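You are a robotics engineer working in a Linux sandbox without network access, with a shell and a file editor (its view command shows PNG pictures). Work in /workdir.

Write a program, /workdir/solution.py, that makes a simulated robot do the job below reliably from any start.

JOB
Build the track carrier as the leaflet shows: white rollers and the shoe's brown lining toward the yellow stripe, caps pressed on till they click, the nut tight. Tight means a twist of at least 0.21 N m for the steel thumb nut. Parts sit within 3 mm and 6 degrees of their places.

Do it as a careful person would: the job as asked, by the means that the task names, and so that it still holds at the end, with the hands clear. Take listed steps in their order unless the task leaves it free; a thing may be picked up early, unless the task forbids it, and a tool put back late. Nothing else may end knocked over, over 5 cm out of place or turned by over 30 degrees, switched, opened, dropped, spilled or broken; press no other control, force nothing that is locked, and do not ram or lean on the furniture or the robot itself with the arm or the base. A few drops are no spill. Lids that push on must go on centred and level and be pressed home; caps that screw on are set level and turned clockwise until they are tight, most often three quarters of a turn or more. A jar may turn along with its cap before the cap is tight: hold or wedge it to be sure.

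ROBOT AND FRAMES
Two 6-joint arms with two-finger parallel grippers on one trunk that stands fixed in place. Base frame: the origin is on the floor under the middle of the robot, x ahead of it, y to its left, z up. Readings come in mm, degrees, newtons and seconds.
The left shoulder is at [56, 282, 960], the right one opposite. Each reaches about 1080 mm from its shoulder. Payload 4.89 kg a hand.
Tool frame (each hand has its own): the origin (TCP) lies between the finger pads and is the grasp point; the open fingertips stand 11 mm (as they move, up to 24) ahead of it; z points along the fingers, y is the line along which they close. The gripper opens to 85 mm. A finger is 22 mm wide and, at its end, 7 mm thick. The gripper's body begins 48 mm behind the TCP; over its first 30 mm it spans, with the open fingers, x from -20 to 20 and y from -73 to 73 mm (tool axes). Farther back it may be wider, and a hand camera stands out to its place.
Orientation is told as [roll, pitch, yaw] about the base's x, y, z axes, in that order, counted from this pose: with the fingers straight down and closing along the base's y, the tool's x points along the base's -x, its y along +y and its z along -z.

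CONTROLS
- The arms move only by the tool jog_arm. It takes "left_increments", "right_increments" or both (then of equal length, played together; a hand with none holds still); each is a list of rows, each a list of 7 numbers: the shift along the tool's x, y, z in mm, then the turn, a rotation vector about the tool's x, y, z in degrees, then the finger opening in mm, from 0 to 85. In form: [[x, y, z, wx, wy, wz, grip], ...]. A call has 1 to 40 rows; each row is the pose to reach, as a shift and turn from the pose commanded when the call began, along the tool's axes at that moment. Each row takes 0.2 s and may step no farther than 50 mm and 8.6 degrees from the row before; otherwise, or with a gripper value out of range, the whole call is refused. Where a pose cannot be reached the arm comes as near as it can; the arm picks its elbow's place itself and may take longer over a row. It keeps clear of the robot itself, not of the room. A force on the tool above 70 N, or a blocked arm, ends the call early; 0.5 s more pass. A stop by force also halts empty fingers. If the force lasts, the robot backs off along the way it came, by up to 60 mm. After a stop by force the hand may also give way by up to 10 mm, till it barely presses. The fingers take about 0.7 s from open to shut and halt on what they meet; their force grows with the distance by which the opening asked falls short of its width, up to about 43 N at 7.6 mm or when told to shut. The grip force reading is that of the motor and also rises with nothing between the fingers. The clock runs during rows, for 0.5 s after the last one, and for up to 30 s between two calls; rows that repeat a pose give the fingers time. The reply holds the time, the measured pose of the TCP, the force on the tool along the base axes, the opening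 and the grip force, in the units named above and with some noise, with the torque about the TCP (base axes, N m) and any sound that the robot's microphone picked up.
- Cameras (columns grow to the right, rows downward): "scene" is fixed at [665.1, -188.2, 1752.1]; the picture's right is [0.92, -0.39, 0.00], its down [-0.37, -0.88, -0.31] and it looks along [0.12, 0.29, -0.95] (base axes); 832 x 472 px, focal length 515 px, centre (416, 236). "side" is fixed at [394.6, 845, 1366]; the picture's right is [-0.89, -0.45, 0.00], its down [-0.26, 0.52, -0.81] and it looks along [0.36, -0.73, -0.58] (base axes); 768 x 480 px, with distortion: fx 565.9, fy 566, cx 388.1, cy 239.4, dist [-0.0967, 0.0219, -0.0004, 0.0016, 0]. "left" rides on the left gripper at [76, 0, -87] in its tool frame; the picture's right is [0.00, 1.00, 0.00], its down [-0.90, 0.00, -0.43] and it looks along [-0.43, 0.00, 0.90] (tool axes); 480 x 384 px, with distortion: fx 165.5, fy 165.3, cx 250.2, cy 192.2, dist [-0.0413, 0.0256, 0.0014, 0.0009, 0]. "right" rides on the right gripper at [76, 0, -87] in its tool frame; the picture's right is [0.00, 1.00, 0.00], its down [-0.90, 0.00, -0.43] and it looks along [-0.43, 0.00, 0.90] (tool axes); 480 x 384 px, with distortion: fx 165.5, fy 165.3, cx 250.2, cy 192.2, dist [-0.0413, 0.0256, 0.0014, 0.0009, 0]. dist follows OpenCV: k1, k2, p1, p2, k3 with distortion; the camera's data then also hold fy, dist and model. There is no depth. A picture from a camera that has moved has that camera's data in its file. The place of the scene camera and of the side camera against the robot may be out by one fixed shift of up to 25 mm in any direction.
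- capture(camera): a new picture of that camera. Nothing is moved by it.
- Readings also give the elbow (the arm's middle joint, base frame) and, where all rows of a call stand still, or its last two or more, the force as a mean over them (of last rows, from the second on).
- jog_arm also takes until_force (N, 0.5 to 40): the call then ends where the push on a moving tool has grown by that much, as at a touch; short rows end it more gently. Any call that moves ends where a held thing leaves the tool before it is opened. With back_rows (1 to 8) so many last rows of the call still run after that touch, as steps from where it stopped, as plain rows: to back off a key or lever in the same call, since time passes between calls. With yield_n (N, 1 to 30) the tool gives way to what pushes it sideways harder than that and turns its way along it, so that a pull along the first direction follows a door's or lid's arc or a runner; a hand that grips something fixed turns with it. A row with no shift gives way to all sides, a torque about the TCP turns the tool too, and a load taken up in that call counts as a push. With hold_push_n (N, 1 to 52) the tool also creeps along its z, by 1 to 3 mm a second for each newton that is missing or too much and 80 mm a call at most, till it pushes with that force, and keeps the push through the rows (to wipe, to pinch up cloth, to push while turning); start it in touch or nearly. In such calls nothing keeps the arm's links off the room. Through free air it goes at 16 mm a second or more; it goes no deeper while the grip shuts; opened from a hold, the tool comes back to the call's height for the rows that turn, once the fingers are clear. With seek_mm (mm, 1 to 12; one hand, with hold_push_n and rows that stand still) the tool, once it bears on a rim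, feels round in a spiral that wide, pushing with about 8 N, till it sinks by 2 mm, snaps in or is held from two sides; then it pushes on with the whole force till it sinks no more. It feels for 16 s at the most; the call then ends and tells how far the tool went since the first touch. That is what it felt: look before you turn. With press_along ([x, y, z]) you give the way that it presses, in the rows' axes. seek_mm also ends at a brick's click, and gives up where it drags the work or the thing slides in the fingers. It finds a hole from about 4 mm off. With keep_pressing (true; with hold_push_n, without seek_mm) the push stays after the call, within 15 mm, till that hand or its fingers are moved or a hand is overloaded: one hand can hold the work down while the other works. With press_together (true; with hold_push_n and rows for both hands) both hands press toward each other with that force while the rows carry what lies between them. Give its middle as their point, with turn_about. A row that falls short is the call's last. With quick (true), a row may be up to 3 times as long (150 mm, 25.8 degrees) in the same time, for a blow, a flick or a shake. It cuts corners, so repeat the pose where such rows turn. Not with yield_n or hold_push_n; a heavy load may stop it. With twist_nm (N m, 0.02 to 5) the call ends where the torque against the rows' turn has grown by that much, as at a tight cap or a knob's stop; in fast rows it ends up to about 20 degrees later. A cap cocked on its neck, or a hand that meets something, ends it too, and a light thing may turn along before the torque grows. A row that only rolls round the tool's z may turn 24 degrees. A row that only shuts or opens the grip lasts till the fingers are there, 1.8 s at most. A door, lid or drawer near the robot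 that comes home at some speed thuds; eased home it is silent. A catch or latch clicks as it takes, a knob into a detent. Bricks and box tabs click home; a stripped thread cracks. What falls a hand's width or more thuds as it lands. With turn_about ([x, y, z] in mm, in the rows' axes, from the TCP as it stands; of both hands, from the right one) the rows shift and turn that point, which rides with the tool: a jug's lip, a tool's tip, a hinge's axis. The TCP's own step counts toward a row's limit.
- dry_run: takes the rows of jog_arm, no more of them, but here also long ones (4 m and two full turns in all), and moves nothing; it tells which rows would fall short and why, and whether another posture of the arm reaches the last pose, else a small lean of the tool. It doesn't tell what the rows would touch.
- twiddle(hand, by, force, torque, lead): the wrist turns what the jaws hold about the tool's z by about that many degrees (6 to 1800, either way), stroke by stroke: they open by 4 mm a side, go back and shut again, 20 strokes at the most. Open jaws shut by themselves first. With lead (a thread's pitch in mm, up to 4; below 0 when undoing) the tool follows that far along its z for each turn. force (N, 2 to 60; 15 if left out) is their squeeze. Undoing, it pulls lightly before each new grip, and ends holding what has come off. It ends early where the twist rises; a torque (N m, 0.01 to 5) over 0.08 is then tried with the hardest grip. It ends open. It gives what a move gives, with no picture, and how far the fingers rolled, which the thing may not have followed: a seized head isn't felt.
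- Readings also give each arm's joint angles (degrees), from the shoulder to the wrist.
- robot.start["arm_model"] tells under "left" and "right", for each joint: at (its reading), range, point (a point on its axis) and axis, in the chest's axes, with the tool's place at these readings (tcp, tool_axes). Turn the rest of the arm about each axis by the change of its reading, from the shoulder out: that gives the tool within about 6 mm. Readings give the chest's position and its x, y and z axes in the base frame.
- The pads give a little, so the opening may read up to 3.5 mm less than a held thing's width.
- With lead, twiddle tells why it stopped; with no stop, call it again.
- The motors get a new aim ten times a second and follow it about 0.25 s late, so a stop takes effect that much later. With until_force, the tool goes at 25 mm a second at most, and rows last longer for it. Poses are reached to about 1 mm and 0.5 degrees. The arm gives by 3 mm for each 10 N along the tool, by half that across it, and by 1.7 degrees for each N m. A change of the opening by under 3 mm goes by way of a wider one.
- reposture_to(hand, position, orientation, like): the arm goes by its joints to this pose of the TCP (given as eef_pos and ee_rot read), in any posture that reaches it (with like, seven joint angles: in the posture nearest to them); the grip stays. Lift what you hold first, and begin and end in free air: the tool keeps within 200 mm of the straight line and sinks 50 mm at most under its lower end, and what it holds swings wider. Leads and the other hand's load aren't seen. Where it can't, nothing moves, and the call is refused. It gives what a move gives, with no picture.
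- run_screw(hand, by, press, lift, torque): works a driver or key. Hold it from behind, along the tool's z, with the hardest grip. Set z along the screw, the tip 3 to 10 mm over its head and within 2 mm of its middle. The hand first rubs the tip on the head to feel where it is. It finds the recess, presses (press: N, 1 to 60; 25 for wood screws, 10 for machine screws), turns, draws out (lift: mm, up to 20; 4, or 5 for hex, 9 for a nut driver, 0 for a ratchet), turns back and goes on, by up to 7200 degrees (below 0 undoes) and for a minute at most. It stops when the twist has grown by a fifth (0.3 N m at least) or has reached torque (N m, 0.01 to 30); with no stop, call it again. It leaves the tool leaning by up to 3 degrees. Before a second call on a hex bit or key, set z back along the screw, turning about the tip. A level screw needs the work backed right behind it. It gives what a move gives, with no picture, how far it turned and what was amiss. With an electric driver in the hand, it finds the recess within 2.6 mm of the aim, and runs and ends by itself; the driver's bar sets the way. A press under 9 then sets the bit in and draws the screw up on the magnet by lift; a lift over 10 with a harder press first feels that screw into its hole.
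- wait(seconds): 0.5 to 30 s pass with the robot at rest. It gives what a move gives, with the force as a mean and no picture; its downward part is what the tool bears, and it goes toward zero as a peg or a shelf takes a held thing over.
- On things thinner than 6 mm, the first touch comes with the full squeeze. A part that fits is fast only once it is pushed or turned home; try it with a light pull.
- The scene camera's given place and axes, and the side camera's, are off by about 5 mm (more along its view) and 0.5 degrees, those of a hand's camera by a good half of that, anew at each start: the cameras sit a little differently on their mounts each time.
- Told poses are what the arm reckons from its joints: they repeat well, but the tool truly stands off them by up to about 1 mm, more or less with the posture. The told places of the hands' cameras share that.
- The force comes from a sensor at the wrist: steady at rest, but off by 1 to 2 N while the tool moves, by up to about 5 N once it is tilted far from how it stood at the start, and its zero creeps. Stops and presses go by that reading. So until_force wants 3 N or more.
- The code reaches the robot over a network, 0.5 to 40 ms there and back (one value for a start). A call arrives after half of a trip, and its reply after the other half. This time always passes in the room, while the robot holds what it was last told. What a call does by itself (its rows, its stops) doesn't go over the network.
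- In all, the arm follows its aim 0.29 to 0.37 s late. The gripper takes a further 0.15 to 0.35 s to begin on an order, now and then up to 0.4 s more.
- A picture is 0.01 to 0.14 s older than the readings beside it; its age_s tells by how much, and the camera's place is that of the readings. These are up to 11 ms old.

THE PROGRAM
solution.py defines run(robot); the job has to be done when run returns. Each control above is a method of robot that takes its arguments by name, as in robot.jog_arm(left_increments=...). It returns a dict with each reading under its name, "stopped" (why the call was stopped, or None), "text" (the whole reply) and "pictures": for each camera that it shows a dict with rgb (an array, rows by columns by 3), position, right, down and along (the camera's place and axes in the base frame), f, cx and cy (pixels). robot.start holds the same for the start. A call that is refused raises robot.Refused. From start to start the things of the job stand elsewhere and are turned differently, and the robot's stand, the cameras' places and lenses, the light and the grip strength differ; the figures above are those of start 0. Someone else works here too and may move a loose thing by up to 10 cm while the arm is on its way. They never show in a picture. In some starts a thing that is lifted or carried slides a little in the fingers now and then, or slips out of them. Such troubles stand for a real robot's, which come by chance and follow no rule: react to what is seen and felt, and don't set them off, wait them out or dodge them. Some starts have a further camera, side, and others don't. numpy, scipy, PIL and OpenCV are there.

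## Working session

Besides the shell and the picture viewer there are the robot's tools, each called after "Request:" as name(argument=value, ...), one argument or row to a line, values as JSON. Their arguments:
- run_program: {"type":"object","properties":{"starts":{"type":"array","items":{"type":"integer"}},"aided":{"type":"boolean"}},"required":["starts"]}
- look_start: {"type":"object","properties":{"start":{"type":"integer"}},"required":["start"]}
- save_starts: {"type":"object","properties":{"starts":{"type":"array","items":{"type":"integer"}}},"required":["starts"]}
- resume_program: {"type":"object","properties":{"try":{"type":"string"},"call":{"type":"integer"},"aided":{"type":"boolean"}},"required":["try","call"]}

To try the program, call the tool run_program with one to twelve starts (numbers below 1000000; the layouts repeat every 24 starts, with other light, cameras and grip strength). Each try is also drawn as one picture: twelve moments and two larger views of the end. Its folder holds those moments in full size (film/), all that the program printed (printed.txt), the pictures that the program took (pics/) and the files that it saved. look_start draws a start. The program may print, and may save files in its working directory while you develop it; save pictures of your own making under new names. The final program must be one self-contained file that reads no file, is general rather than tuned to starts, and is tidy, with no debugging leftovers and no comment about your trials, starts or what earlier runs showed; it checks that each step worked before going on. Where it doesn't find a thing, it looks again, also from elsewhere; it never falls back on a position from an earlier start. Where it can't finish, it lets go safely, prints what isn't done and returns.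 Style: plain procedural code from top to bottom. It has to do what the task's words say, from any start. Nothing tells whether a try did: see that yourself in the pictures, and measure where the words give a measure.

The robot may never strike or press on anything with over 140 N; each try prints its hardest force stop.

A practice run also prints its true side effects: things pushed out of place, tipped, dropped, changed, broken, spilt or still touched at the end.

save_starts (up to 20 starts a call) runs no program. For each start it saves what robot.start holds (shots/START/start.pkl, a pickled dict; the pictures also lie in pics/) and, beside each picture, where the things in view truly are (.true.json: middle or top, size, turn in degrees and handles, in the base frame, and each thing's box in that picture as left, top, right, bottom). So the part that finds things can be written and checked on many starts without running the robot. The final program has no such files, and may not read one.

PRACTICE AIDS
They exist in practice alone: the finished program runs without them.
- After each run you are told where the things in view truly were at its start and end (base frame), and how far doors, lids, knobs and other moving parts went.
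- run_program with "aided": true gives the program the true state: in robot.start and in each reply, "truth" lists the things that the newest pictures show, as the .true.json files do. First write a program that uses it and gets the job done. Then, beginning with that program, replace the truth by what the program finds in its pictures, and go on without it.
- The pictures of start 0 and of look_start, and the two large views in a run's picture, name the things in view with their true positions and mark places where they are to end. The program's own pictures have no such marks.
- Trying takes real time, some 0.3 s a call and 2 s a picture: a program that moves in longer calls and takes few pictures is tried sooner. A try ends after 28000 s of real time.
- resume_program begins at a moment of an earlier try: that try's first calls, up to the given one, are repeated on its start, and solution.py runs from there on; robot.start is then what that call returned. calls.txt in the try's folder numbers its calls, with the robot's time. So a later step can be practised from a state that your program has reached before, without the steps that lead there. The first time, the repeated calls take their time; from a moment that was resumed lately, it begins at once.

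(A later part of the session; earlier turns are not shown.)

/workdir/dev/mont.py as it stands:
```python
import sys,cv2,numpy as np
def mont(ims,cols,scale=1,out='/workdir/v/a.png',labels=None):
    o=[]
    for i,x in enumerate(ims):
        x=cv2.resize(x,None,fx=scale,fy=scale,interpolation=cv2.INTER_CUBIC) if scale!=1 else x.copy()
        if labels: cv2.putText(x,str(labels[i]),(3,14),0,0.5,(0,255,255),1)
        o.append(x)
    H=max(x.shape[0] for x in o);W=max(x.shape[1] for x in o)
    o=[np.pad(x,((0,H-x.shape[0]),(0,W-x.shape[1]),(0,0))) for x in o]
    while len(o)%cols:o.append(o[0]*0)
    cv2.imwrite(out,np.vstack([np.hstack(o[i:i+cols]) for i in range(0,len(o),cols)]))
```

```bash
    views = [view_of("left", middle, heading("left", middle) + yaw, outward, lean=lean, height=845.0, grip=opening)
             for yaw, outward, lean, opening in ((-130, 20, None, OPEN), (-60, 20, None, 30.0), (0, 40, 25.0, 30.0),
                                                 (60, 20, None, OPEN), (130, 20, None, OPEN))]
    return follow_deck(views[-1]) is not None and mount_from_deck("left", views) > 0.5


def follow_deck(view):
    """Brings the deck's pose up to date from a view of it. Returns how far it has moved, or None if it is not seen."""
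    deck, match = fit_outlines([(view, deck_outlines, deck_frame)], state["deck"], [5, 5, 0, 3], (5, 3, 1.5))
    if match < 0.5:
        deck, match = max([(deck, match), spot_deck(view)], key=lambda found: found[1])
    if match < 0.33:
        return None
    moved = np.linalg.norm((deck - state["deck"])[:2]) + 1.5 * abs(wrap(deck[3] - state["deck"][3]))
    state["deck"] = deck
    return moved


def supports_at(point):
    """The heights of the surfaces on which a part at this point may stand."""
    place, axes = deck_frame(state["deck"])
    local = ((point - place) @ axes)[:2]
    ring = bare_bench()[cell_of(point + circle(None, 27.0, 0.0, 36)[1])].mean()
    supports = [BENCH] * bool(ring > 0.15) + [BENCH + 8.0] * bool(ring < 0.8)
    if (np.abs(local) < [112.0, 60.0]).all():
        supports = supports[:-1] + [PLATE_TOP]
        supports += [PLATE_TOP + SEAT[kind] + PARTS[kind]["height"] for kind, spot in state["done"]
                     if kind not in ("cap", "spring") and np.linalg.norm(local - spot) < (55.0 if kind == "shoe" else 24.0)]
    return supports


def forget(point):
    state["loose"] = [thing for thing in state["loose"] if np.linalg.norm((thing["place"] - point)[:2]) > 18.0]


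def remember(kind, point):
    forget(point)
    state["loose"].append({"kind": kind, "place": np.array(point), "likeness": 1.1})


def examine(thing):
    """Looks at a thing from three sides. Returns the part with its pose, or None if it is no such part or is gone."""
    kind, point = thing["kind"], thing["place"]
    spans = {hand: np.linalg.norm((point - SHOULDER[hand])[:2]) for hand in SHOULDER}
    hand = "left" if spans["left"] < max(spans["right"], 950.0) else "right"
    yaw = heading(hand, point)
    state["loose"] = [other for other in state["loose"] if other is not thing]
    views = [view_of(hand, point, yaw, 0.0, 40.0, grip=OPEN)]
    near = [(seen["likeness"] - np.linalg.norm(seen["place"] - point) / 300.0, seen["place"])
            for seen in off_the_deck(spot_parts(views, [kind]))]
    score, nearest = max(near, key=lambda seen: seen[0], default=(0.0, point))
    point = nearest if score > 0.25 else point
    views += [view_of(hand, point, yaw, outward, sideways) for outward, sideways in ((33.0, 0.0), (0.0, -40.0))]
    near = [seen for seen in spot_parts(views, [kind]) if np.linalg.norm((seen["place"] - point)[:2]) < 25.0]
    if not near:
        return None
    part = recognise(kind, views, near[0]["place"], supports_at(near[0]["place"]))
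    mounted = any(np.linalg.norm((on_deck(spot) - part["place"])[:2]) < 8.0 for other, spot in state["done"] if other == kind)
    if part["match"] < 0.36 or mounted:
        return None
    remember(kind, part["place"])
    return part


def find(kind):
    """Finds a loose part of this kind, looking over the bench again where it is not at any place known."""
    for least in (0.45, 0.3, 0.2, 0.15):
        for _ in range(5):
            things = [thing for thing in state["loose"] if thing["kind"] == kind and thing["likeness"] > least]
            if not things:
                break
            part = examine(max(things, key=lambda thing: thing["likeness"]))
            if part is not None:
                return part
        if least > 0.15:
            survey()
    return None
'''
s=s.replace('''< radius) & (False if part is None else ~own)''','''< radius) & ~own''').replace('''    if part is not None:
        local = np.abs''','''    own = np.zeros_like(covered)
    if part is not None:
        local = np.abs''')
s=s.replace(" * (MAP[..., 0] < 1170)\n","\n")
open('p4_finding.py','w').write(s)
EOF
cat > p5_planning.py <<'EOF'


# ---------------------------------------------------------------- choosing a grasp
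# A grasp holds the hand, its pose when it takes the part, the part's place in the tool's frame (offset),
# and the yaw and lean with which the part is to be put on or down.

LEANS = (-56.0, 32.0)
PAD_ABOVE_FOOT = {"grooved roller": 2.0, "white roller": 2.0, "cap": 1.8, "spring": 7.0, "shoe": 2.0, "nut": 3.0}
BLOCKED = 100.0


def slant(part, yaw):
    """The lean that would set the tool along the part's axis."""
    axis = part["axes"][:, 2]
    angle = np.degrees(np.arctan2(-axis @ level(yaw), axis[2]))
    return float(angle) if part["kind"] in ONE_WAY_UP else float(wrap(2 * angle) / 2)


def pad_depth(kind, lean):
    """How far the pads' lowest corner lies below the TCP."""
    return 11.0 * abs(np.sin(np.radians(lean))) + fingertip(PARTS[kind]["width"]) * np.cos(np.radians(lean))


def place_in_hand(kind, lean, part_slant, rise_above_pads, put_lean):
    """Where the pads get most of a part: its offset, the length that they hold, and its height when let go."""
    model, xs = PARTS[kind], np.arange(-12.0, 12.1, 0.5)
    sin, cos = np.sin(np.radians([lean, put_lean, lean - part_slant])), np.cos(np.radians([lean, put_lean, lean - part_slant]))
    zs = (pad_depth(kind, lean) - rise_above_pads - xs * sin[0]) / cos[0]
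    along = np.arange(-model["height"] / 2, 3.0 if kind == "nut" else model["height"] / 2, 0.25)
    grip = np.clip((11.0 - np.abs(xs[:, None] + along * sin[2])) / 5.0, 0.0, 1.0)
    held = 0.25 * (grip * (zs[:, None] + along * cos[2] < fingertip(model["width"]) - 0.3)).sum(1)
    put_slant = np.radians(part_slant + put_lean - lean)
    resting = underside(kind, [np.sin(put_slant), 0.0, np.cos(put_slant)])
    height = np.maximum(pad_depth(kind, put_lean) + 1.2 - xs * sin[1] - zs * cos[1], resting)
    best = np.argmax(held - 0.7 * (height - resting) - 0.1 * np.abs(xs))
    return np.array([xs[best], 0.0, zs[best]]), held[best], height[best]


def pose_holding(point, offset, yaw, lean):
    return np.array([*(point - tool_axes(yaw, lean) @ offset), yaw, lean, 0.0])


def pose_cost(hand, pose, points, maps):
    """How awkward a pose is; BLOCKED or more where the hand would meet something, infinite where it cannot get there."""
    if not (reachable(hand, pose) and reachable(hand, at_height(pose, TRAVEL))):
        return np.inf
    close, wide = intrusions(pose, points, maps)
    return ((BLOCKED + 10.0 * close) * (close > -0.2) + 1.5 * np.clip(wide + 0.5, 0.0, 8.0)
            + 3.0 * ((pose[3] - heading(hand, pose)) / 90.0) ** 2)


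def yaws_for(hand, point, only=None, period=360.0):
    """The yaws that the wrist can take over a point: all of them, or those that repeat a given one."""
    way = heading(hand, point)
    yaws = way + np.arange(-150.0, 151.0, 12.0) if only is None else only + period * np.arange(-4, 5)
    return [yaw for yaw in yaws if abs(yaw - way) < 160.0]


def ways_to_take(hand, part, leans, put_leans, askew=(0.0,)):
    """The grasps that this hand can make, each with its cost."""
    kind, width = part["kind"], PARTS[part["kind"]]["width"]
    flat, maps = min(tilt(part["axes"]), 180.0 - tilt(part["axes"])) < 1.0, heights(part)
    lengthwise = bearing(part["axes"][:, 0] if kind == "shoe" else part["axes"][:, 2])
    if flat and kind != "shoe":
        yaws = [(yaw, 0.0) for yaw in yaws_for(hand, part["place"])]
    else:
        yaws = [(yaw, abs(off)) for off in askew for yaw in yaws_for(hand, part["place"], lengthwise + off, 180.0)]
    lowest = foot(part) + (PAD_ABOVE_FOOT[kind] if tilt(part["axes"]) < 1.0 else 1.5)
    floors = [lowest] + [BENCH + 9.2] * bool(lowest < BENCH + 9.0)
    for (yaw, off), lean, floor in itertools.product(yaws, leans, floors):
        opening = min(OPEN, width + 11.0 + off * (0.8 if kind == "shoe" else 0.3))
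        part_slant = slant(part, yaw)
        for put_lean, extra in put_leans(lean, part_slant):
            offset, held, height = place_in_hand(kind, lean, part_slant, part["place"][2] - floor, put_lean)
            if kind == "shoe":
                offset[1] = np.copysign(LINING / 2, part["axes"][:, 0] @ level(yaw))
            pose = pose_holding(part["place"], offset, yaw, lean)
            cost = pose_cost(hand, pose, hand_points(width, opening), maps)
            if np.isfinite(cost) and held > 3.0:
                yield {"hand": hand, "kind": kind, "pose": pose, "offset": offset, "opening": opening, "height": height,
                       "put_lean": put_lean, "part_yaw": lengthwise - yaw,
                       "cost": cost + extra + 0.6 * off + 4.0 * max(0.0, 9.0 - held) + 0.05 * abs(lean)}


def way_onto_deck(grasp, spot, maps):
    """The cost and the yaw of the best pose in which this grasp puts the part on its pin."""
    kind, width = grasp["kind"], PARTS[grasp["kind"]]["width"]
    point = on_deck(spot, SEAT[kind] + PARTS[kind]["height"] / 2)
    only = state["deck"][3] - 180.0 * np.round(grasp["part_yaw"] / 180.0) if kind == "shoe" else None
    points = hand_points(width, width + 9.0)
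    return min(((pose_cost("left", pose_holding(point, grasp["offset"], yaw, grasp["put_lean"]), points, maps), yaw)
                for yaw in yaws_for("left", point, only)), default=(np.inf, 0.0))


def plan_mounting(part, spot):
    """The best grasp with which the left hand takes an upright part and puts it on its pin, or None."""
    if tilt(part["axes"]) > 1.0:
        return None
    leans = [0.0] if part["kind"] == "nut" else [0.0, 5.0, 10.0, 15.0, 20.0, 25.0, -10.0, -20.0]
    maps, best, onto = heights(pin=spot), None, {}
    for grasp in ways_to_take("left", part, leans, lambda lean, _: [(lean, 0.25 * abs(lean))]):
        key = (grasp["put_lean"], *np.round(grasp["offset"]))
        onto[key] = onto.get(key) or way_onto_deck(grasp, spot, maps)
        grasp["cost"] += onto[key][0]
        grasp["put_yaw"] = onto[key][1]
        if grasp["cost"] < (best["cost"] if best else BLOCKED):
            best = grasp
    return best


def free_places(kind, part=None):
    """Clear places on the bench that the left hand reaches with its fingers straight down, each with its cost."""
    room = ndimage.distance_transform_edt(bare_bench() & work_area() & (heights(part)[0] < BENCH + 9.0)) * CELL
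    need = 62.0 if kind == "shoe" else PARTS[kind]["width"] / 2 + 22.0
    span = np.linalg.norm(MAP - SHOULDER["left"][:2], axis=-1)
    merit = np.where((room > 0.8 * need) & (span < 880.0), np.minimum(room - need, 25.0) - np.maximum(span - 780.0, 0.0) / 8, -np.inf)
    places = []
    while np.isfinite(merit.max()) and len(places) < 16:
        cell = np.unravel_index(merit.argmax(), merit.shape)
        places.append((np.array([*MAP[cell], BENCH]), 0.4 * (25.0 - merit[cell])))
        merit[np.linalg.norm(MAP - MAP[cell], axis=-1) < 70.0] = -np.inf
    return places


def way_onto_bench(grasp, places, maps):
    """The cost, the yaw and the place of the best pose in which this grasp puts the part down."""
    hand, width = grasp["hand"], PARTS[grasp["kind"]]["width"]
    points, ways = hand_points(width, width + 11.0), [(np.inf, 0.0, UP)]
    for place, cost in places:
        for yaw in yaws_for(hand, place)[::2]:
            pose = pose_holding(place + grasp["height"] * UP, grasp["offset"], yaw, grasp["put_lean"])
            reversed_shoe = grasp["kind"] == "shoe" and abs(wrap(yaw + grasp["part_yaw"] - state["deck"][3])) > 110.0
            ways.append((cost + pose_cost(hand, pose, points, maps) + 30.0 * reversed_shoe
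                         + np.linalg.norm((place - grasp["pose"][:3])[:2]) / 60.0, yaw, place))
    return min(ways, key=lambda way: way[0])


def righting_leans(lean, part_slant):
    """The leans with which a part may be put down, each with a cost for what it leaves undone."""
    if abs(part_slant) > 135.0:
        wanted = [(lean - 90.0, 0.0), (lean + 90.0, 0.0)]
    else:
        wanted = [(lean - part_slant, 0.0)]
    wanted += [(lean, 70.0)] * bool(abs(part_slant) > 80.0)
    within = [(float(np.clip(ideal, *LEANS)), ideal, cost) for ideal, cost in wanted]
    return [(put, cost + 0.7 * abs(put - ideal) + 0.05 * abs(put)) for put, ideal, cost in within if abs(put - ideal) < 14.0]


def plan_moving(part):
    """The best grasp with which either hand puts the part down at a clear place, turned upright or halfway there."""
    grasps = [grasp for hand in SHOULDER for grasp in ways_to_take(
        hand, part, np.arange(LEANS[0], LEANS[1] + 1.0, 8.0), righting_leans, (0.0, -12.0, 12.0, -25.0, 25.0))]
    places, maps, best = free_places(part["kind"], part), heights(part), None
    for hand in SHOULDER:
        tried = []
        for grasp in sorted((grasp for grasp in grasps if grasp["hand"] == hand), key=lambda grasp: grasp["cost"]):
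            if len(tried) == 5 or (best and grasp["cost"] > best["cost"]):
                break
            if all(abs(grasp["put_lean"] - other) > 3.0 for other in tried):
                tried.append(grasp["put_lean"])
                cost, grasp["put_yaw"], grasp["place"] = way_onto_bench(grasp, places, maps)
                grasp["cost"] += cost
                if grasp["cost"] < (best["cost"] if best else np.inf):
                    best = grasp
    return best
EOF
cat > p6_handling.py <<'EOF'


# ---------------------------------------------------------------- handling the parts

def holding(grasp):
    return abs(reading(grasp["hand"], "opening") - PARTS[grasp["kind"]]["width"]) < 2.6


def let_go(hand, opening):
    move(hand, grip=opening, hold=1)
    rise(hand)


def told_error(view):
    """How far the tool's place in the pictures lies from the place that the arm reads."""
    return view["tcp"] - view["pose"][:3]


def seen_in_hand(grasp, view):
    """The held part's place in the tool's frame as this view shows it, and how well it fits there."""
    axes = turn(UP, view["pose"][3] + 180.0 * np.round(grasp["part_yaw"] / 180.0))
    place = view["tcp"] + view["axes"] @ grasp["offset"]
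    part = fit_part(grasp["kind"], [view], place, axes, [3, 3, 0, 0, 0, 0], (5, 3, 1.5))
    return (part["place"] - view["tcp"]) @ view["axes"], part["match"]


def pick_up(part, grasp, exactly):
    """Takes the part and lifts it. Where it matters exactly how it is held, a last look comes first."""
    hand, (yaw, lean) = grasp["hand"], grasp["pose"][3:5]
    make_room_for(hand)
    place, error = part["place"], np.zeros(3)
    if exactly:
        view = view_of(hand, place, yaw, lean, lean=lean, grip=grasp["opening"])
        again = fit_part(part["kind"], [view], place, part["axes"], [3, 3, 0, 0, 0, 2 * (part["kind"] == "shoe")])
        if again["match"] < 0.3 or np.linalg.norm(again["place"] - place) > 4.0:
            return False
        place, error = again["place"], told_error(view)
    pose = pose_holding(place - error, grasp["offset"], yaw, lean)
    stopped = travel(hand, shifted(pose, 26.0 * UP), grip=grasp["opening"]) or move(hand, pose, step=5.0, until_force=6.0)
    if stopped and np.linalg.norm((measured(hand) - pose)[:3]) > 2.5:
        rise(hand)
        return False
    move(hand, grip=0.0)
    if not holding(grasp):
        let_go(hand, max(grasp["opening"], min(OPEN, reading(hand, "opening") + 8.0)))
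        return False
    offset = (place - error - reading(hand, "eef_pos")) @ tool_axes(yaw, lean)
    grasp["offset"][[0, 2]] = offset[[0, 2]]
    if exactly:
        grasp["first_seen"] = seen_in_hand(grasp, picture_from(hand))[0]
    rise(hand)
    if holding(grasp):
        forget(place)
    return holding(grasp)


def put_down(grasp):
    """Sets the held part down at the grasp's place on the bench."""
    hand = grasp["hand"]
    pose = pose_holding(grasp["place"] + grasp["height"] * UP, grasp["offset"], grasp["put_yaw"], grasp["put_lean"])
    travel(hand, shifted(pose, 14.0 * UP))
    if holding(grasp):
        move(hand, shifted(pose, -1.0 * UP), step=2.5, until_force=4.0)
        remember(grasp["kind"], grasp["place"] + 8.0 * UP)
    let_go(hand, PARTS[grasp["kind"]]["width"] + 12.0)


def set_aside(grasp):
    """Puts a part that could not go on back on the bench."""
    rise("left")
    if holding(grasp):
        cost, grasp["put_yaw"], grasp["place"] = way_onto_bench(grasp, free_places(grasp["kind"]), heights())
        if not np.isfinite(cost):
            grasp["put_yaw"] = grasp["pose"][3]
            grasp["place"] = grasp["pose"][:3] + tool_axes(*grasp["pose"][3:]) @ grasp["offset"] - grasp["height"] * UP
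        put_down(grasp)


def press(newtons, rows, **options):
    """Presses straight down with the left hand."""
    down = [float(v) for v in tool_axes(*state["left"]["pose"][3:]).T @ -UP]
    return move("left", hold=rows, hold_push_n=newtons, press_along=down, **options)


def line_up(grasp, spot):
    """Looks at the deck and at the held part, and brings the part over its pin. Returns the pose that seats it, or None."""
    kind, lean = grasp["kind"], grasp["put_lean"]
    for _ in range(4):
        view = view_of("left", on_deck(STUD), grasp["put_yaw"], lean + 10.0, lean=lean, height=TRAVEL)
        moved = follow_deck(view) if holding(grasp) else None
        if moved is None:
            return None
        if moved > 4.0 or kind == "shoe":
            cost, grasp["put_yaw"] = way_onto_deck(grasp, spot, heights(pin=spot))
            if cost >= BLOCKED:
                return None
            if moved > 4.0:
                continue
        point = on_deck(spot, SEAT[kind] + PARTS[kind]["height"] / 2) - told_error(view)
        seated = pose_holding(point, grasp["offset"], grasp["put_yaw"], lean)
        travel("left", shifted(seated, (PIN_HEIGHT[spot] - SEAT[kind] + 7.0) * UP))
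        view = picture_from("left")
        offset, match = seen_in_hand(grasp, view)
        if not holding(grasp) or np.linalg.norm(offset - grasp["first_seen"]) > 1.2:
            return None
        if fit_outlines([(view, deck_outlines, deck_frame)], state["deck"], [1, 1, 0, 0.5], (2,))[1] > 0.1:
            return seated
    return None


def slide_on(grasp, seated):
    """Lowers the part onto its pin, feeling for it where it bears on a rim. Tells whether it went all the way."""
    slack = {"cap": 4.0, "nut": 9.6}.get(grasp["kind"], 3.0)

    def home():
        return reading("left", "eef_pos")[2] < seated[2] + slack

    for _ in range(3):
        lowest = at_height(state["left"]["pose"], seated[2] - 3.0)
        move("left", lowest, step=2.5, until_force=7.0)
        if home() or not holding(grasp):
            break
        press(8.0, 3, seek_mm=3.0)
        if home() or not holding(grasp):
            break
    return home() and holding(grasp)


def clicked():
    return "snap" in state["reply"]["text"] or "click" in state["reply"]["text"]


def click_cap():
    """Presses the held cap down until it clicks."""
    for newtons in (16.0, 22.0, 28.0):
        if clicked():
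            return True
        press(newtons, 6)
    return clicked()


def tighten_nut(seated):
    """Runs the held nut down the stud until its twist reaches the torque. Tells whether it then sits on the shoe."""
    rolled = 0.0
    while rolled < 3000.0:
        reply = act("twiddle", hand="left", by=1080.0, force=15.0, torque=TORQUE, lead=THREAD_PITCH)
        state["left"].update(pose=measured("left"), grip=float(reading("left", "opening")))
        rolled += 1080.0
        if reply["stopped"]:
            break
    return bool(reply["stopped"]) and reading("left", "eef_pos")[2] < seated[2] + 4.0


def sits(kind, spot):
    """Looks whether a part of this kind sits on this pin."""
    point = on_deck(spot, SEAT[kind] + PARTS[kind]["height"] / 2)
    yaw = state["left"]["pose"][3]
    view = view_of("left", on_deck(np.array(spot) / 2), yaw, 8.0, height=TRAVEL, grip=OPEN)
    follow_deck(view)
    point = on_deck(spot, SEAT[kind] + PARTS[kind]["height"] / 2)
    part = fit_part(kind, [view], point, deck_frame(state["deck"])[1], [3, 3, 0, 0, 0, 0])
    return part["match"] > 0.3 and np.linalg.norm(part["place"] - point) < 3.0


def put_on(grasp, spot):
    """Puts the held part on its pin and makes it fast. Where that fails, the part goes back to the bench."""
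    kind = grasp["kind"]
    for _ in range(2):
        seated = line_up(grasp, spot)
        if seated is None:
            break
        if slide_on(grasp, seated):
            fast = click_cap() if kind == "cap" else tighten_nut(seated) if kind == "nut" else True
            move("left", at_height(state["left"]["pose"], reading("left", "eef_pos")[2] + 0.5))
            let_go("left", max(PARTS[kind]["width"] + 9.0, state["left"]["grip"]))
            return fast
        rise("left")
    set_aside(grasp)
    return False


def fit_on(kind, spot):
    """One step of the leaflet: finds a part, brings it within reach and upright, and puts it on."""
    for _ in range(10):
        part = find(kind)
        if part is None:
            return False
        grasp = plan_mounting(part, spot)
        if grasp is None:
            grasp = plan_moving(part)
            if grasp is None:
                return False
            if pick_up(part, grasp, exactly=False):
                put_down(grasp)
        elif pick_up(part, grasp, exactly=True) and put_on(grasp, spot) and sits(kind, spot):
            return True
    return False


TORQUE, THREAD_PITCH = 0.3, 1.25


def run(robot):
    state.update(robot=robot, reply=robot.start, deck=None, loose=[], done=[], surveys=0, covered=np.full(MAP.shape[:2], 2))
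    for hand in SHOULDER:
        state[hand] = {"grip": OPEN, "mount": np.zeros(6)}
        state[hand]["pose"] = measured(hand)
    measure_camera("left")
    measure_camera("right")
    if any(survey() and measure_deck() for _ in range(3)):
        for kind, spot in STEPS:
            if not fit_on(kind, spot):
                break
            state["done"].append((kind, spot))
    park("left")
    park("right")
    for kind, spot in STEPS[len(state["done"]):]:
        print("Not done:", kind, "at", spot)
EOF
cat > dbg.py <<'EOF'


import pickle, time, traceback
np.set_printoptions(precision=1,suppress=True,linewidth=200)
DATA=[]; TAG=[]
KN={'grooved steel roller':'grooved roller','white roller':'white roller','red axle cap':'cap','green spring':'spring','steel thumb nut':'nut','belt shoe':'shoe','carrier deck':'deck'}
def log(*a):
    with open('log.txt','a') as f: print(f"{state['reply']['clock']:5.0f}",*a,file=f)
def tr_of(r):
    t=r.get('truth',[]); return t['things'] if isinstance(t,dict) else t
def near_truth(p,kind):
    c=[t for t in state.get('truth',[]) if KN.get(t['name'])==kind]
    return min(c,key=lambda t:np.linalg.norm(np.array(t['centre'])-p)) if c else None
def wrapf(name,after,before=None):
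    f=globals()[name]
    def g(*a,**k):
        TAG.append(name)
        if before: before(*a,**k)
        try: r=f(*a,**k)
        finally: TAG.pop()
        if after: after(r,*a,**k)
        return r
    globals()[name]=g
def a_act(r,name,**k):
    if name=='capture': state['truth']=tr_of(r); return
    ex=[l for l in r['text'].split('\n') if not l.startswith(('left_','right_','clock','chest','left joints allow','right joints allow','stopped in','truth','strokes'))]
    s=(r['stopped'] or '')
    if 'changed by as much' in s: s=''
    if s or ex: log('     !',TAG[-1:],s[:110],' '.join(ex)[:170])
wrapf('act',a_act)
def a_pic(v,h):
    w={k:x for k,x in v.items() if k!='rgb'}; w['jpg']=cv2.imencode('.png',np.clip(v['rgb'],0,255).astype(np.uint8))[1]; w['mount']=state[h]['mount'].copy(); w['deck']=state['deck']; w['clock']=state['reply']['clock']
    DATA.append((list(TAG),w,state['truth'])); v['n']=len(DATA)-1
wrapf('picture_from',a_pic)
wrapf('mount_from_fingers',lambda r,h,v:log('fingers',h,round(r,2),state[h]['mount'][:3]))
wrapf('mount_from_deck',lambda r,h,v:log('deckcal',round(r,2),state[h]['mount'],state['deck']))
wrapf('survey',lambda r:log('SURVEY',r,state['deck'],' '.join(f"{t['kind'][:2]}{t['likeness']:.2f}" for t in state['loose'] if t['likeness']>.3)))
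def a_rec(p,kind,views,near,sup):
    t=near_truth(p['place'],kind)
    log('  seen',kind,p['place'],'tilt',round(tilt(p['axes'])),'m',round(p['match'],2),'sup',len(sup),'#',views[0]['n'],views[0]['hand'][0],('T',p['place']-t['centre'],t['tilt']) if t else '',[round(float(openness(p,views,e)),2) for e in(1,-1)] if kind=='cap' and tilt(p['axes'])>1 else '')
wrapf('recognise',a_rec)
wrapf('examine',lambda r,t:r is None and log('  REJECTED',t['kind'],t['place'],round(t['likeness'],2),'#',len(DATA)-3))
def a_plan(g,part,*a):
    if g: log('  plan','mount' if a else 'MOVE',g['hand'][0],g['pose'][3:5],'->',round(g['put_yaw']),round(g['put_lean']),g.get('place',''),'off',g['offset'],'h',round(g['height'],1),'cost',round(g['cost']))
    elif not a: log('  NO PLAN')
wrapf('plan_mounting',a_plan); wrapf('plan_moving',a_plan)
wrapf('pick_up',lambda r,p,g,exactly:(not r) and log('  PICK FAILED',reading(g['hand'],'opening'),'#',len(DATA)-1))
def a_sih(r,g,v):
    t=near_truth(v['tcp'],g['kind']); tt=((np.array(t['centre'])-v['tcp'])@v['axes']-g['offset'],t['tilt']) if t else ''
    log('   hand',r[0]-g['offset'],round(r[1],2),'op',v['opening'],'#',v['n'],tt)
wrapf('seen_in_hand',a_sih)
_fo=fit_outlines
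def fit_outlines(s,start,spread,reaches,*a):
    r=_fo(s,start,spread,reaches,*a); state['lastfit']=(r[0]-start,r[1])
    if TAG and TAG[-1]=='line_up' and len(start)==4: log('   hoverdeck',r[0]-start,round(r[1],2))
    if TAG and TAG[-1]=='follow_deck' and (r[1]<.5 or np.abs(r[0]-start).max()>1.5): log('   deck',r[0]-start,round(r[1],2),'#',s[0][0]['n'])
    return r
wrapf('follow_deck',lambda r,v:(r is None or r>4) and log('   DECK MOVED',r,state['deck']))
wrapf('spot_deck',None); wrapf('view_of',None); wrapf('put_down',None); wrapf('set_aside',lambda r,g:log('  SET ASIDE'))
wrapf('line_up',lambda r,g,s:r is None and log('  LINE UP FAILED'))
def rel(g,seated): return (reading('left','eef_pos')-seated[:3])@turn(UP,seated[3])
def b_slide(g,seated): state['cur']=(g,seated); state['hov']=rel(g,seated)
wrapf('slide_on',lambda r,g,s:log('   slide',r,state['hov'][:2],'->',rel(g,s),'F',reading('left','ft_force')@turn(UP,s[3])),b_slide)
wrapf('press',lambda r,n,rows,**k:log('    press',n,k,rel(*state['cur']),'F',reading('left','ft_force')),lambda n,rows,**k:k and log('    BEARS',rel(*state['cur'])))
wrapf('tighten_nut',lambda r,s,*a:log('   tight',r,rel(None,s)))
def a_sits(r,kind,spot):
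    t=near_truth(on_deck(spot,20),kind); log('   sits',r,state['lastfit'][0][:2]@turn(UP,state['deck'][3])[:2,:2],round(state['lastfit'][1],2),'#',len(DATA)-1,(t['foot_top_z'][0],t['tilt']) if t else '')
wrapf('sits',a_sits)
wrapf('fit_on',lambda r,k,s:r or log('STEP FAILED'),lambda k,s:log('STEP',k,s))
_run=run
def run(robot):
    t0=time.time()
    try: _run(robot)
    except Exception:
        log(traceback.format_exc()); print('CRASH')
    log('END done',len(state['done']),'pics',len(DATA),'real',round(time.time()-t0),'cpu',round(time.process_time()))
    print('done',len(state['done']))
    pickle.dump(DATA,open('views.pkl','wb'))
EOF
python3 - <<'EOF'
s=open('/workdir/dev/lib.py').read()
s+='''
def loadrun(path):
    D=pickle.load(open(path+'/views.pkl','rb'))
    return D
def getv(D,i):
    t,w,tr=D[i]; v={k:x for k,x in w.items()}; v['rgb']=cv2.imdecode(w['jpg'],1).astype(np.float32); state[v['hand']]['mount']=v['mount']; return v
'''
open('/workdir/dev/lib.py','w').write(s)
EOF
sed -i 's/SUPPORTS\[:2\]/[740.,748.]/' t6.py; python3 t6.py cap spring; ./build.sh dbg.py
```

```text
28 cap [865.0, -131.0, 748.0] tilt 90 90 [-0.44 -1.38  0.3 ] 0.74 yaw 90.0 180 [-0.04, 0.0]
30 cap [851.0, -239.0, 747.0] tilt 180 180 [ 0.11 -1.65  0.  ] 0.74 yaw -117.0 -90 [0.0, 0.61]
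39 cap [667.0, -82.0, 747.0] tilt 180 180 [-1.   -0.05  0.  ] 0.71 yaw -86.0 -90 [0.0, 0.46]
43 spring [940.0, -215.0, 748.0] tilt 90 90 [ 0.69  0.08 -0.4 ] 0.44 yaw -92.0 180 
47 cap [866.0, -106.0, 747.0] tilt 180 180 [ 1.21 -1.24  0.  ] 0.6 yaw -166.0 -90 [0.0, 0.56]
cap 32 [-0.3  -0.54  0.01  0.77] [0.83 0.64 0.05 0.08] 0.48
spring 15 [-0.57 -0.15 -0.03  0.64] [0.81 0.63 0.1  0.07] 0.44
22.294885873794556
built 1362
```

```bash
cd /workdir/dev; ls; wc -l p*.py dbg.py lib.py; cat p1_motion.py p2_vision.py
```

```text
ba.pkl
base0.py
build.sh
collect.py
dbg.py
fit0.py
g1.py
g2.py
g3.py
g4.py
g5.py
geo.py
groups.pkl
lay.py
lib.py
mont.py
mounts.pkl
p1_motion.py
p2_vision.py
p3_models.py
p4_finding.py
p5_planning.py
p6_handling.py
s1.py
s2.py
t1.py
t2.py
t3.py
t4.py
t5.py
t6.py
t7.py
x1.py
x2.py
x3.py
xlib.py
  167 p1_motion.py
  208 p2_vision.py
  224 p3_models.py
  302 p4_finding.py
  165 p5_planning.py
  218 p6_handling.py
   78 dbg.py
   28 lib.py
 1390 total
"""Builds the track carrier: rollers, caps, springs, shoe and thumb nut, in the leaflet's order.

Lengths are in mm and angles in degrees, in the base frame unless said otherwise.
A hand's pose is [x, y, z, yaw, lean, roll]; a lean above zero lowers the camera's side.
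"""
import itertools

import cv2
import numpy as np
from scipy import ndimage
from scipy.optimize import least_squares
from scipy.spatial.transform import Rotation

UP = np.array([0.0, 0.0, 1.0])
FINGERS_DOWN = np.diag([-1.0, 1.0, -1.0])
SHOULDER = {"left": np.array([60.0, 420.0, 960.0]), "right": np.array([60.0, -420.0, 960.0])}
WRIST_OFFSET = {"left": 134.0, "right": -134.0}
PARKED = {"left": (640.0, 450.0, 990.0, 0.0, 0.0, 0.0), "right": (620.0, -520.0, 990.0, 0.0, 0.0, 0.0)}
CAMERA_AXES = Rotation.from_euler("zy", [90.0, -25.55], degrees=True).as_matrix()
CAMERA_PLACE = np.array([76.0, 0.0, -86.5])
BENCH = 740.0
TRAVEL = 850.0
OPEN = 85.0

state = {}


# ---------------------------------------------------------------- geometry

def unit(v):
    return v / np.maximum(np.linalg.norm(v, axis=-1, keepdims=True), 1e-9)


def turn(axis, degrees):
    return Rotation.from_rotvec(np.asarray(axis, float) * degrees, degrees=True).as_matrix()


def wrap(degrees):
    return (degrees + 180.0) % 360.0 - 180.0


def bearing(v):
    return float(np.degrees(np.arctan2(v[1], v[0])))


def level(yaw):
    return np.array([np.cos(np.radians(yaw)), np.sin(np.radians(yaw)), 0.0])


def tool_axes(yaw, lean=0.0, roll=0.0):
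    return Rotation.from_euler("xyz", [roll, -lean, yaw], degrees=True).as_matrix() @ FINGERS_DOWN


def fingertip(opening):
    """How far the fingertips stand ahead of the TCP."""
    return float(np.interp(opening, [0, 17, 28, 40, 50, 60, 72, 85], [24.2, 24.4, 23.9, 22.8, 21.3, 19.2, 15.9, 11.0]))


def heading(hand, point):
    """The way the arm points when its wrist is over this point."""
    d = np.asarray(point[:2], float) - SHOULDER[hand][:2]
    return bearing(d) + float(np.degrees(np.arcsin(WRIST_OFFSET[hand] / max(np.linalg.norm(d), 200.0))))


def reachable(hand, pose, stretch=805.0):
    """Whether the arm takes this pose clear of its joints' ends, with its wrist well above the bench."""
    axes = tool_axes(*pose[3:])
    wrist = np.asarray(pose[:3]) - 242.0 * axes[:, 2]
    way = heading(hand, wrist)
    across = level(way + 90.0)
    link = unit(np.cross(axes[:, 2], across))
    forearm_end = wrist - 100.0 * link
    span = forearm_end - SHOULDER[hand]
    span -= across * (span @ across)
    last_joint = np.degrees(np.arctan2(np.cross(-axes[:, 0], link) @ axes[:, 2], -axes[:, 0] @ link))
    return bool(np.linalg.norm(span) < stretch and abs(axes[:, 2] @ across) < 0.87 and abs(last_joint) < 160.0
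                and abs(pose[3] - way) < 170.0 and min(wrist[2], forearm_end[2]) > BENCH + 125.0)


def shifted(pose, by):
    return np.asarray(pose, float) + [*by, 0.0, 0.0, 0.0]


def at_height(pose, z):
    return shifted(pose, (z - pose[2]) * UP)


def pulled_in(hand, pose):
    """The pose, moved toward the shoulder as far as reaching it takes."""
    inward = -level(bearing(pose[:3] - SHOULDER[hand]))
    poses = (shifted(pose, distance * inward) for distance in range(0, 300, 6))
    return next((nearer for nearer in poses if reachable(hand, nearer)), pose)


# ---------------------------------------------------------------- motion

def act(name, **arguments):
    reply = getattr(state["robot"], name)(**arguments)
    if "left_eef_pos" in reply:
        state["reply"] = reply
    return reply


def reading(hand, name):
    return np.array(state["reply"][hand + "_" + name], float)


def measured(hand):
    roll, pitch, yaw = reading(hand, "ee_rot")
    known = state[hand].get("pose", np.zeros(6))[3]
    return np.array([*reading(hand, "eef_pos"), known + wrap(yaw - known), -pitch, roll])


def rows_to(hand, poses, grip):
    start = state[hand]["pose"]
    axes = tool_axes(*start[3:])
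    return [[float(v) for v in (*(axes.T @ (pose[:3] - start[:3])),
                                *Rotation.from_matrix(axes.T @ tool_axes(*pose[3:])).as_rotvec(degrees=True), grip)]
            for pose in poses]


def move(hand, *goals, grip=None, step=40.0, hold=0, **options):
    """Moves through the goals in straight lines. Returns why it was stopped, or None."""
    arm = state[hand]
    if grip is not None:
        arm["grip"] = float(grip)
    poses, last = [], arm["pose"]
    for goal in goals or [last]:
        goal = np.array(goal, float)
        count = int(max(1, np.ceil(np.linalg.norm((goal - last)[:3]) / step), np.ceil(np.abs(goal - last)[3:].sum() / 8.3)))
        poses += [last + (goal - last) * (i + 1) / count for i in range(count)]
        last = goal
    poses += [last] * hold
    while poses:
        count = sum(1 for _ in itertools.takewhile(lambda p: np.abs(p - arm["pose"])[3:].sum() < 170.0, poses[:40]))
        batch, poses = poses[:count], poses[count:]
        reply = act("jog_arm", **{hand + "_increments": rows_to(hand, batch, arm["grip"])}, **options)
        arm["pose"] = batch[-1]
        trouble = reply["stopped"] or ("out of reach" if "out of reach" in reply["text"] else None)
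        if trouble or options.get("hold_push_n"):
            arm["pose"] = measured(hand)
            return trouble
    return None


def travel(hand, goal, grip=None):
    """Rises, goes over everything on the bench, and comes down to the goal. Returns why it was stopped, or None."""
    start, goal = state[hand]["pose"], np.array(goal, float)
    first, last = (at_height(pose, max(pose[2], TRAVEL)) for pose in (start, goal))
    count = int(max(1, np.ceil(np.linalg.norm((last - first)[:3]) / 38), np.ceil(np.abs(last - first)[3:].sum() / 8.2)))
    way = [pulled_in(hand, first + (last - first) * share) for share in np.linspace(0.0, 1.0, count + 1)]
    return move(hand, *way, goal, grip=grip)


def rise(hand):
    pose = state[hand]["pose"]
    return move(hand, pulled_in(hand, at_height(pose, max(pose[2], TRAVEL))))


def park(hand):
    if np.abs(state[hand]["pose"] - PARKED[hand]).max() > 5.0:
        rise(hand)
        travel(hand, PARKED[hand], grip=OPEN)


def make_room_for(hand):
    park("right" if hand == "left" else "left")


# ---------------------------------------------------------------- pictures

BENCH_COLOUR = np.array([115.0, 135.0, 160.0])
# Each channel mixes red, green and blue; beside it stands the step that a clear edge makes in it.
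CHANNELS = {"light": ((0.33, 0.34, 0.33), 30.0), "blue": ((0.0, 0.0, 1.0), 35.0), "warm": ((1.0, 0.0, -1.0), 14.0),
            "red": ((1.0, -1.5, 0.5), 45.0), "green": ((-0.7, 1.0, -0.3), 22.0), "yellow": ((0.5, 0.5, -1.0), 45.0)}


def picture_from(hand):
    """A picture of a hand's camera, with the tool's pose at that moment."""
    picture = act("capture", camera=hand)["pictures"][hand]
    told = Rotation.from_matrix(np.array([picture["right"], picture["down"], picture["along"]]).T).as_matrix()
    axes = told @ CAMERA_AXES.T
    view = {"hand": hand, "rgb": picture["rgb"].astype(np.float32), "axes": axes,
            "tcp": np.asarray(picture["position"], float) - axes @ CAMERA_PLACE,
            "pose": measured(hand), "opening": float(reading(hand, "opening")),
            "focal": np.array([picture["f"], picture.get("fy", picture["f"])]),
            "centre": np.array([picture["cx"], picture["cy"]]), "dist": np.array(picture.get("dist", np.zeros(5)), float)}
    balance(view)
    return view


def balance(view):
    """Scales the colours so that the bench, the bluest of the large surfaces, looks the same in every picture."""
    rows, columns = np.mgrid[4:view["rgb"].shape[0]:6, 4:view["rgb"].shape[1]:6]
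    spots = on_plane(view, np.stack([columns.ravel(), rows.ravel()], -1), BENCH)
    colours = view["rgb"][rows.ravel(), columns.ravel()]
    colours = colours[(spots[:, 0] > 570) & (spots[:, 0] < 1100) & (np.abs(spots[:, 1]) < 600) & in_sight(view, spots)]
    if len(colours) > 100:
        colours = colours[colours.sum(1) > 0.5 * np.percentile(colours.sum(1), 75)]
        blueness = (colours[:, 2] - colours[:, 0]) / colours.sum(1)
        bench = colours[np.abs(blueness - np.percentile(blueness, 80)) < 0.03]
        view["rgb"] = (view["rgb"] * BENCH_COLOUR / np.median(bench, axis=0)).astype(np.float32)


def camera(view, mount=None):
    """The camera's place and axes, put right by the measured error of its mount."""
    mount = state[view["hand"]]["mount"] if mount is None else mount
    axes = view["axes"] @ CAMERA_AXES @ turn(mount[3:], 1.0)
    return view["tcp"] + view["axes"] @ (CAMERA_PLACE + mount[:3]), axes


def project(view, points, mount=None):
    place, axes = camera(view, mount)
    q = (points - place) @ axes
    depth = np.maximum(q[..., 2], 1.0)
    x, y = np.clip(q[..., 0] / depth, -3, 3), np.clip(q[..., 1] / depth, -3, 3)
    k1, k2, p1, p2, k3 = view["dist"]
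    r = x * x + y * y
    gain = 1.0 + r * (k1 + r * (k2 + r * k3))
    bent = [x * gain + 2 * p1 * x * y + p2 * (r + 2 * x * x), y * gain + p1 * (r + 2 * y * y) + 2 * p2 * x * y]
    return np.stack(bent, -1) * view["focal"] + view["centre"]


def on_plane(view, pixels, z):
    """Where the pixels' rays meet the level plane at height z."""
    place, axes = camera(view)
    flat = ((np.asarray(pixels, float) - view["centre"]) / view["focal"]).reshape(-1, 1, 2)
    flat = cv2.undistortPoints(flat, np.eye(3), view["dist"]).reshape(-1, 2)
    rays = np.column_stack([flat, np.ones(len(flat))]) @ axes.T
    return place + rays * ((z - place[2]) / np.minimum(rays[:, 2], -1e-3))[:, None]


def in_sight(view, points):
    """Which points lie in the picture and are not hidden by the hand's own fingers and body."""
    pixels = project(view, points)
    size = np.array(view["rgb"].shape[1::-1])
    seen = np.all((pixels > 4) & (pixels < size - 5), axis=-1)
    eye = CAMERA_PLACE + state[view["hand"]]["mount"][:3]
    rays = (points - view["tcp"]) @ view["axes"] - eye
    tip = fingertip(view["opening"])
    for x in (12.0, -12.0):
        share = (x - eye[0]) / np.minimum(rays[..., 0], -1e-6)
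        side = np.abs(eye[1] + share * rays[..., 1]) - view["opening"] / 2
        back = tip - (eye[2] + share * rays[..., 2])
        finger = (back > -2.0) & (side > -1.5) & (side < 16.0 + np.maximum(0.3 * back, 1.6 * (back - 18.0)))
        seen &= ~((share < 1.0) & (finger | (back > tip + 22.0)))
    return seen


def sample(image, pixels):
    flat = pixels.reshape(-1, pixels.shape[-2], 2).astype(np.float32)
    values = cv2.remap(image, flat, None, cv2.INTER_LINEAR, borderMode=cv2.BORDER_REPLICATE)
    return values.reshape(pixels.shape[:-1] + image.shape[2:])


def channel(view, name):
    """A colour channel, scaled so that a clear edge is a step of one. A leading minus turns it over."""
    if name not in view:
        if name == "any":
            view[name] = np.dstack([channel(view, "light"), channel(view, "warm")])
        elif name[0] == "-":
            view[name] = -channel(view, name[1:])
        else:
            mix, step = CHANNELS[name]
            view[name] = cv2.GaussianBlur(view["rgb"] @ np.array(mix, np.float32) / step, (0, 0), 0.55)[..., None]
    return view[name]


def step_across(view, name, pixels, normals, width):
    """How far the channel falls from just inside these pixels to just outside; for "any", how far it changes."""
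    image = channel(view, name)
    fall = sample(image, pixels - width * normals) - sample(image, pixels + width * normals)
    return np.linalg.norm(fall, axis=-1) if name == "any" else fall[..., 0]


# ---------------------------------------------------------------- fitting outlines to edges
# An outline is (channel, points, tangents) in a thing's own frame. Seen from the camera it runs
# anticlockwise round the side on which the channel is higher.

def polyline(name, corners, spacing, margin=2.0):
    points, tangents = [], []
    for a, b in zip(np.array(corners[:-1], float), np.array(corners[1:], float)):
        length = np.linalg.norm(b - a)
        steps = np.linspace(margin, length - margin, max(2, int(length / spacing)))
        points.append(a + steps[:, None] * unit(b - a))
        tangents.append(np.tile(unit(b - a), (len(steps), 1)))
    return name, np.vstack(points), np.vstack(tangents)


def circle(name, radius, z, count, facing=1.0, x=0.0):
    angles = np.linspace(0, 2 * np.pi, count, endpoint=False)
    cos, sin = np.cos(angles), np.sin(angles)
    return (name, np.column_stack([x + radius * cos, radius * sin, np.full(count, z)]),
            facing * np.column_stack([-sin, cos, np.zeros(count)]))


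def silhouette(name, corners, eye, spacing):
    """The outline of the convex body with these corners, as seen from the eye."""
    sight = unit(corners.mean(0) - eye)
    right = unit(np.cross(sight, [0.31, 0.57, 0.76]))
    rays = corners - eye
    flat = np.column_stack([rays @ right, rays @ np.cross(right, sight)]) / (rays @ sight)[:, None]
    loop = corners[cv2.convexHull((flat * 1000).astype(np.float32), clockwise=False, returnPoints=False)[:, 0]]
    sides = np.roll(loop, -1, axis=0) - loop
    ends = np.cumsum(np.linalg.norm(np.cross(sides, sight), axis=1) + 1e-6)
    marks = (np.arange(int(ends[-1] / spacing)) + 0.5) * ends[-1] / int(ends[-1] / spacing)
    side = np.searchsorted(ends, marks)
    share = 1.0 - (ends[side] - marks) / np.diff(ends, prepend=0.0)[side]
    return name, loop[side] + share[:, None] * sides[side], unit(sides[side])


def image_outline(view, points, tangents, mount=None):
    """The pixels of points on an outline, and the normals there that point out of it."""
    pixels = project(view, points, mount)
    along = unit(project(view, points + 0.3 * tangents, mount) - pixels)
    return pixels, np.stack([-along[..., 1], along[..., 0]], -1)


def nearest_edges(view, name, pixels, normals, reach):
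    """The best edge along each normal: where it lies, and how clear it is, from 0 to 1."""
    offsets = np.arange(-reach - 0.25, reach + 0.3, 0.25)
    line = pixels[:, None] + offsets[:, None] * normals[:, None]
    beside = np.stack([normals[:, 1], -normals[:, 0]], -1)[:, None] * 0.7
    steps = sum(step_across(view, name, line + k * beside, normals[:, None], 0.8) for k in (-1, 0, 1)) / 3
    steps = ndimage.gaussian_filter1d(steps, 1.5, axis=1, mode="nearest")
    before, peak, after = steps[:, :-2], steps[:, 1:-1], steps[:, 2:]
    merit = np.where((peak >= before) & (peak >= after), np.sqrt(np.maximum(peak, 0)), 0.0)
    merit *= 1.0 - 0.35 * (offsets[1:-1] / reach) ** 2
    best = (np.arange(len(pixels)), merit.argmax(1))
    bend = np.minimum(before[best] - 2 * peak[best] + after[best], -1e-6)
    offset = offsets[1:-1][best[1]] + 0.25 * np.clip(0.5 * (before[best] - after[best]) / bend, -1, 1)
    return pixels + offset[:, None] * normals, np.tanh(np.maximum(peak[best], 0) * 1.3) * (merit[best] > 0)


def fit_outlines(sights, start, spread, reaches, mount_of=lambda values: None):
    """Fits values so that outlines fall on edges; returns the values and how well they then do, from 0 to 1.

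    Each sight is (view, outlines for an eye in the thing's frame, the thing's place and axes for the values).
    The spread says how far each value is expected to be from its start; zero fixes it.
    """
    start, spread = np.array(start, float), np.array(spread, float)
    values, free, match = start.copy(), spread > 0, 0.0
    for reach in reaches:
        found = []
        for view, outlines, frame in sights:
            place, axes = frame(values)
            parts = []
            for name, points, tangents in outlines((camera(view, mount_of(values))[0] - place) @ axes):
                seen = np.ones(len(points), bool) if outlines is view.get("own") else in_sight(view, points @ axes.T + place)
                if seen.any():
                    pixels, normals = image_outline(view, points[seen] @ axes.T + place, tangents[seen] @ axes.T, mount_of(values))
                    parts.append((points[seen], normals, *nearest_edges(view, name, pixels, normals, reach)))
            if parts:
                found.append((view, frame, *map(np.concatenate, zip(*parts))))
        if sum(len(entry[2]) for entry in found) < 12:
            return values, 0.0
        clear = np.concatenate([entry[-1] for entry in found])

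        def misses(trial):
            rows = []
            for view, frame, points, normals, edges, _ in found:
                place, axes = frame(trial)
                rows.append(np.sum((project(view, points @ axes.T + place, mount_of(trial)) - edges) * normals, axis=1))
            return np.concatenate(rows)

        def strain(change):
            trial = start.copy()
            trial[free] += change
            softness = 0.2 + 0.1 * reach
            weighted = misses(trial) * clear ** 2
            return np.r_[np.sign(weighted) * softness * np.sqrt(np.log1p((weighted / softness) ** 2)), 0.5 * change / spread[free]]

        values[free] = start[free] + least_squares(strain, (values - start)[free], x_scale="jac", max_nfev=15).x
        match = float(np.mean(clear * np.exp(-(misses(values) / 0.8) ** 2)))
    return values, match
```

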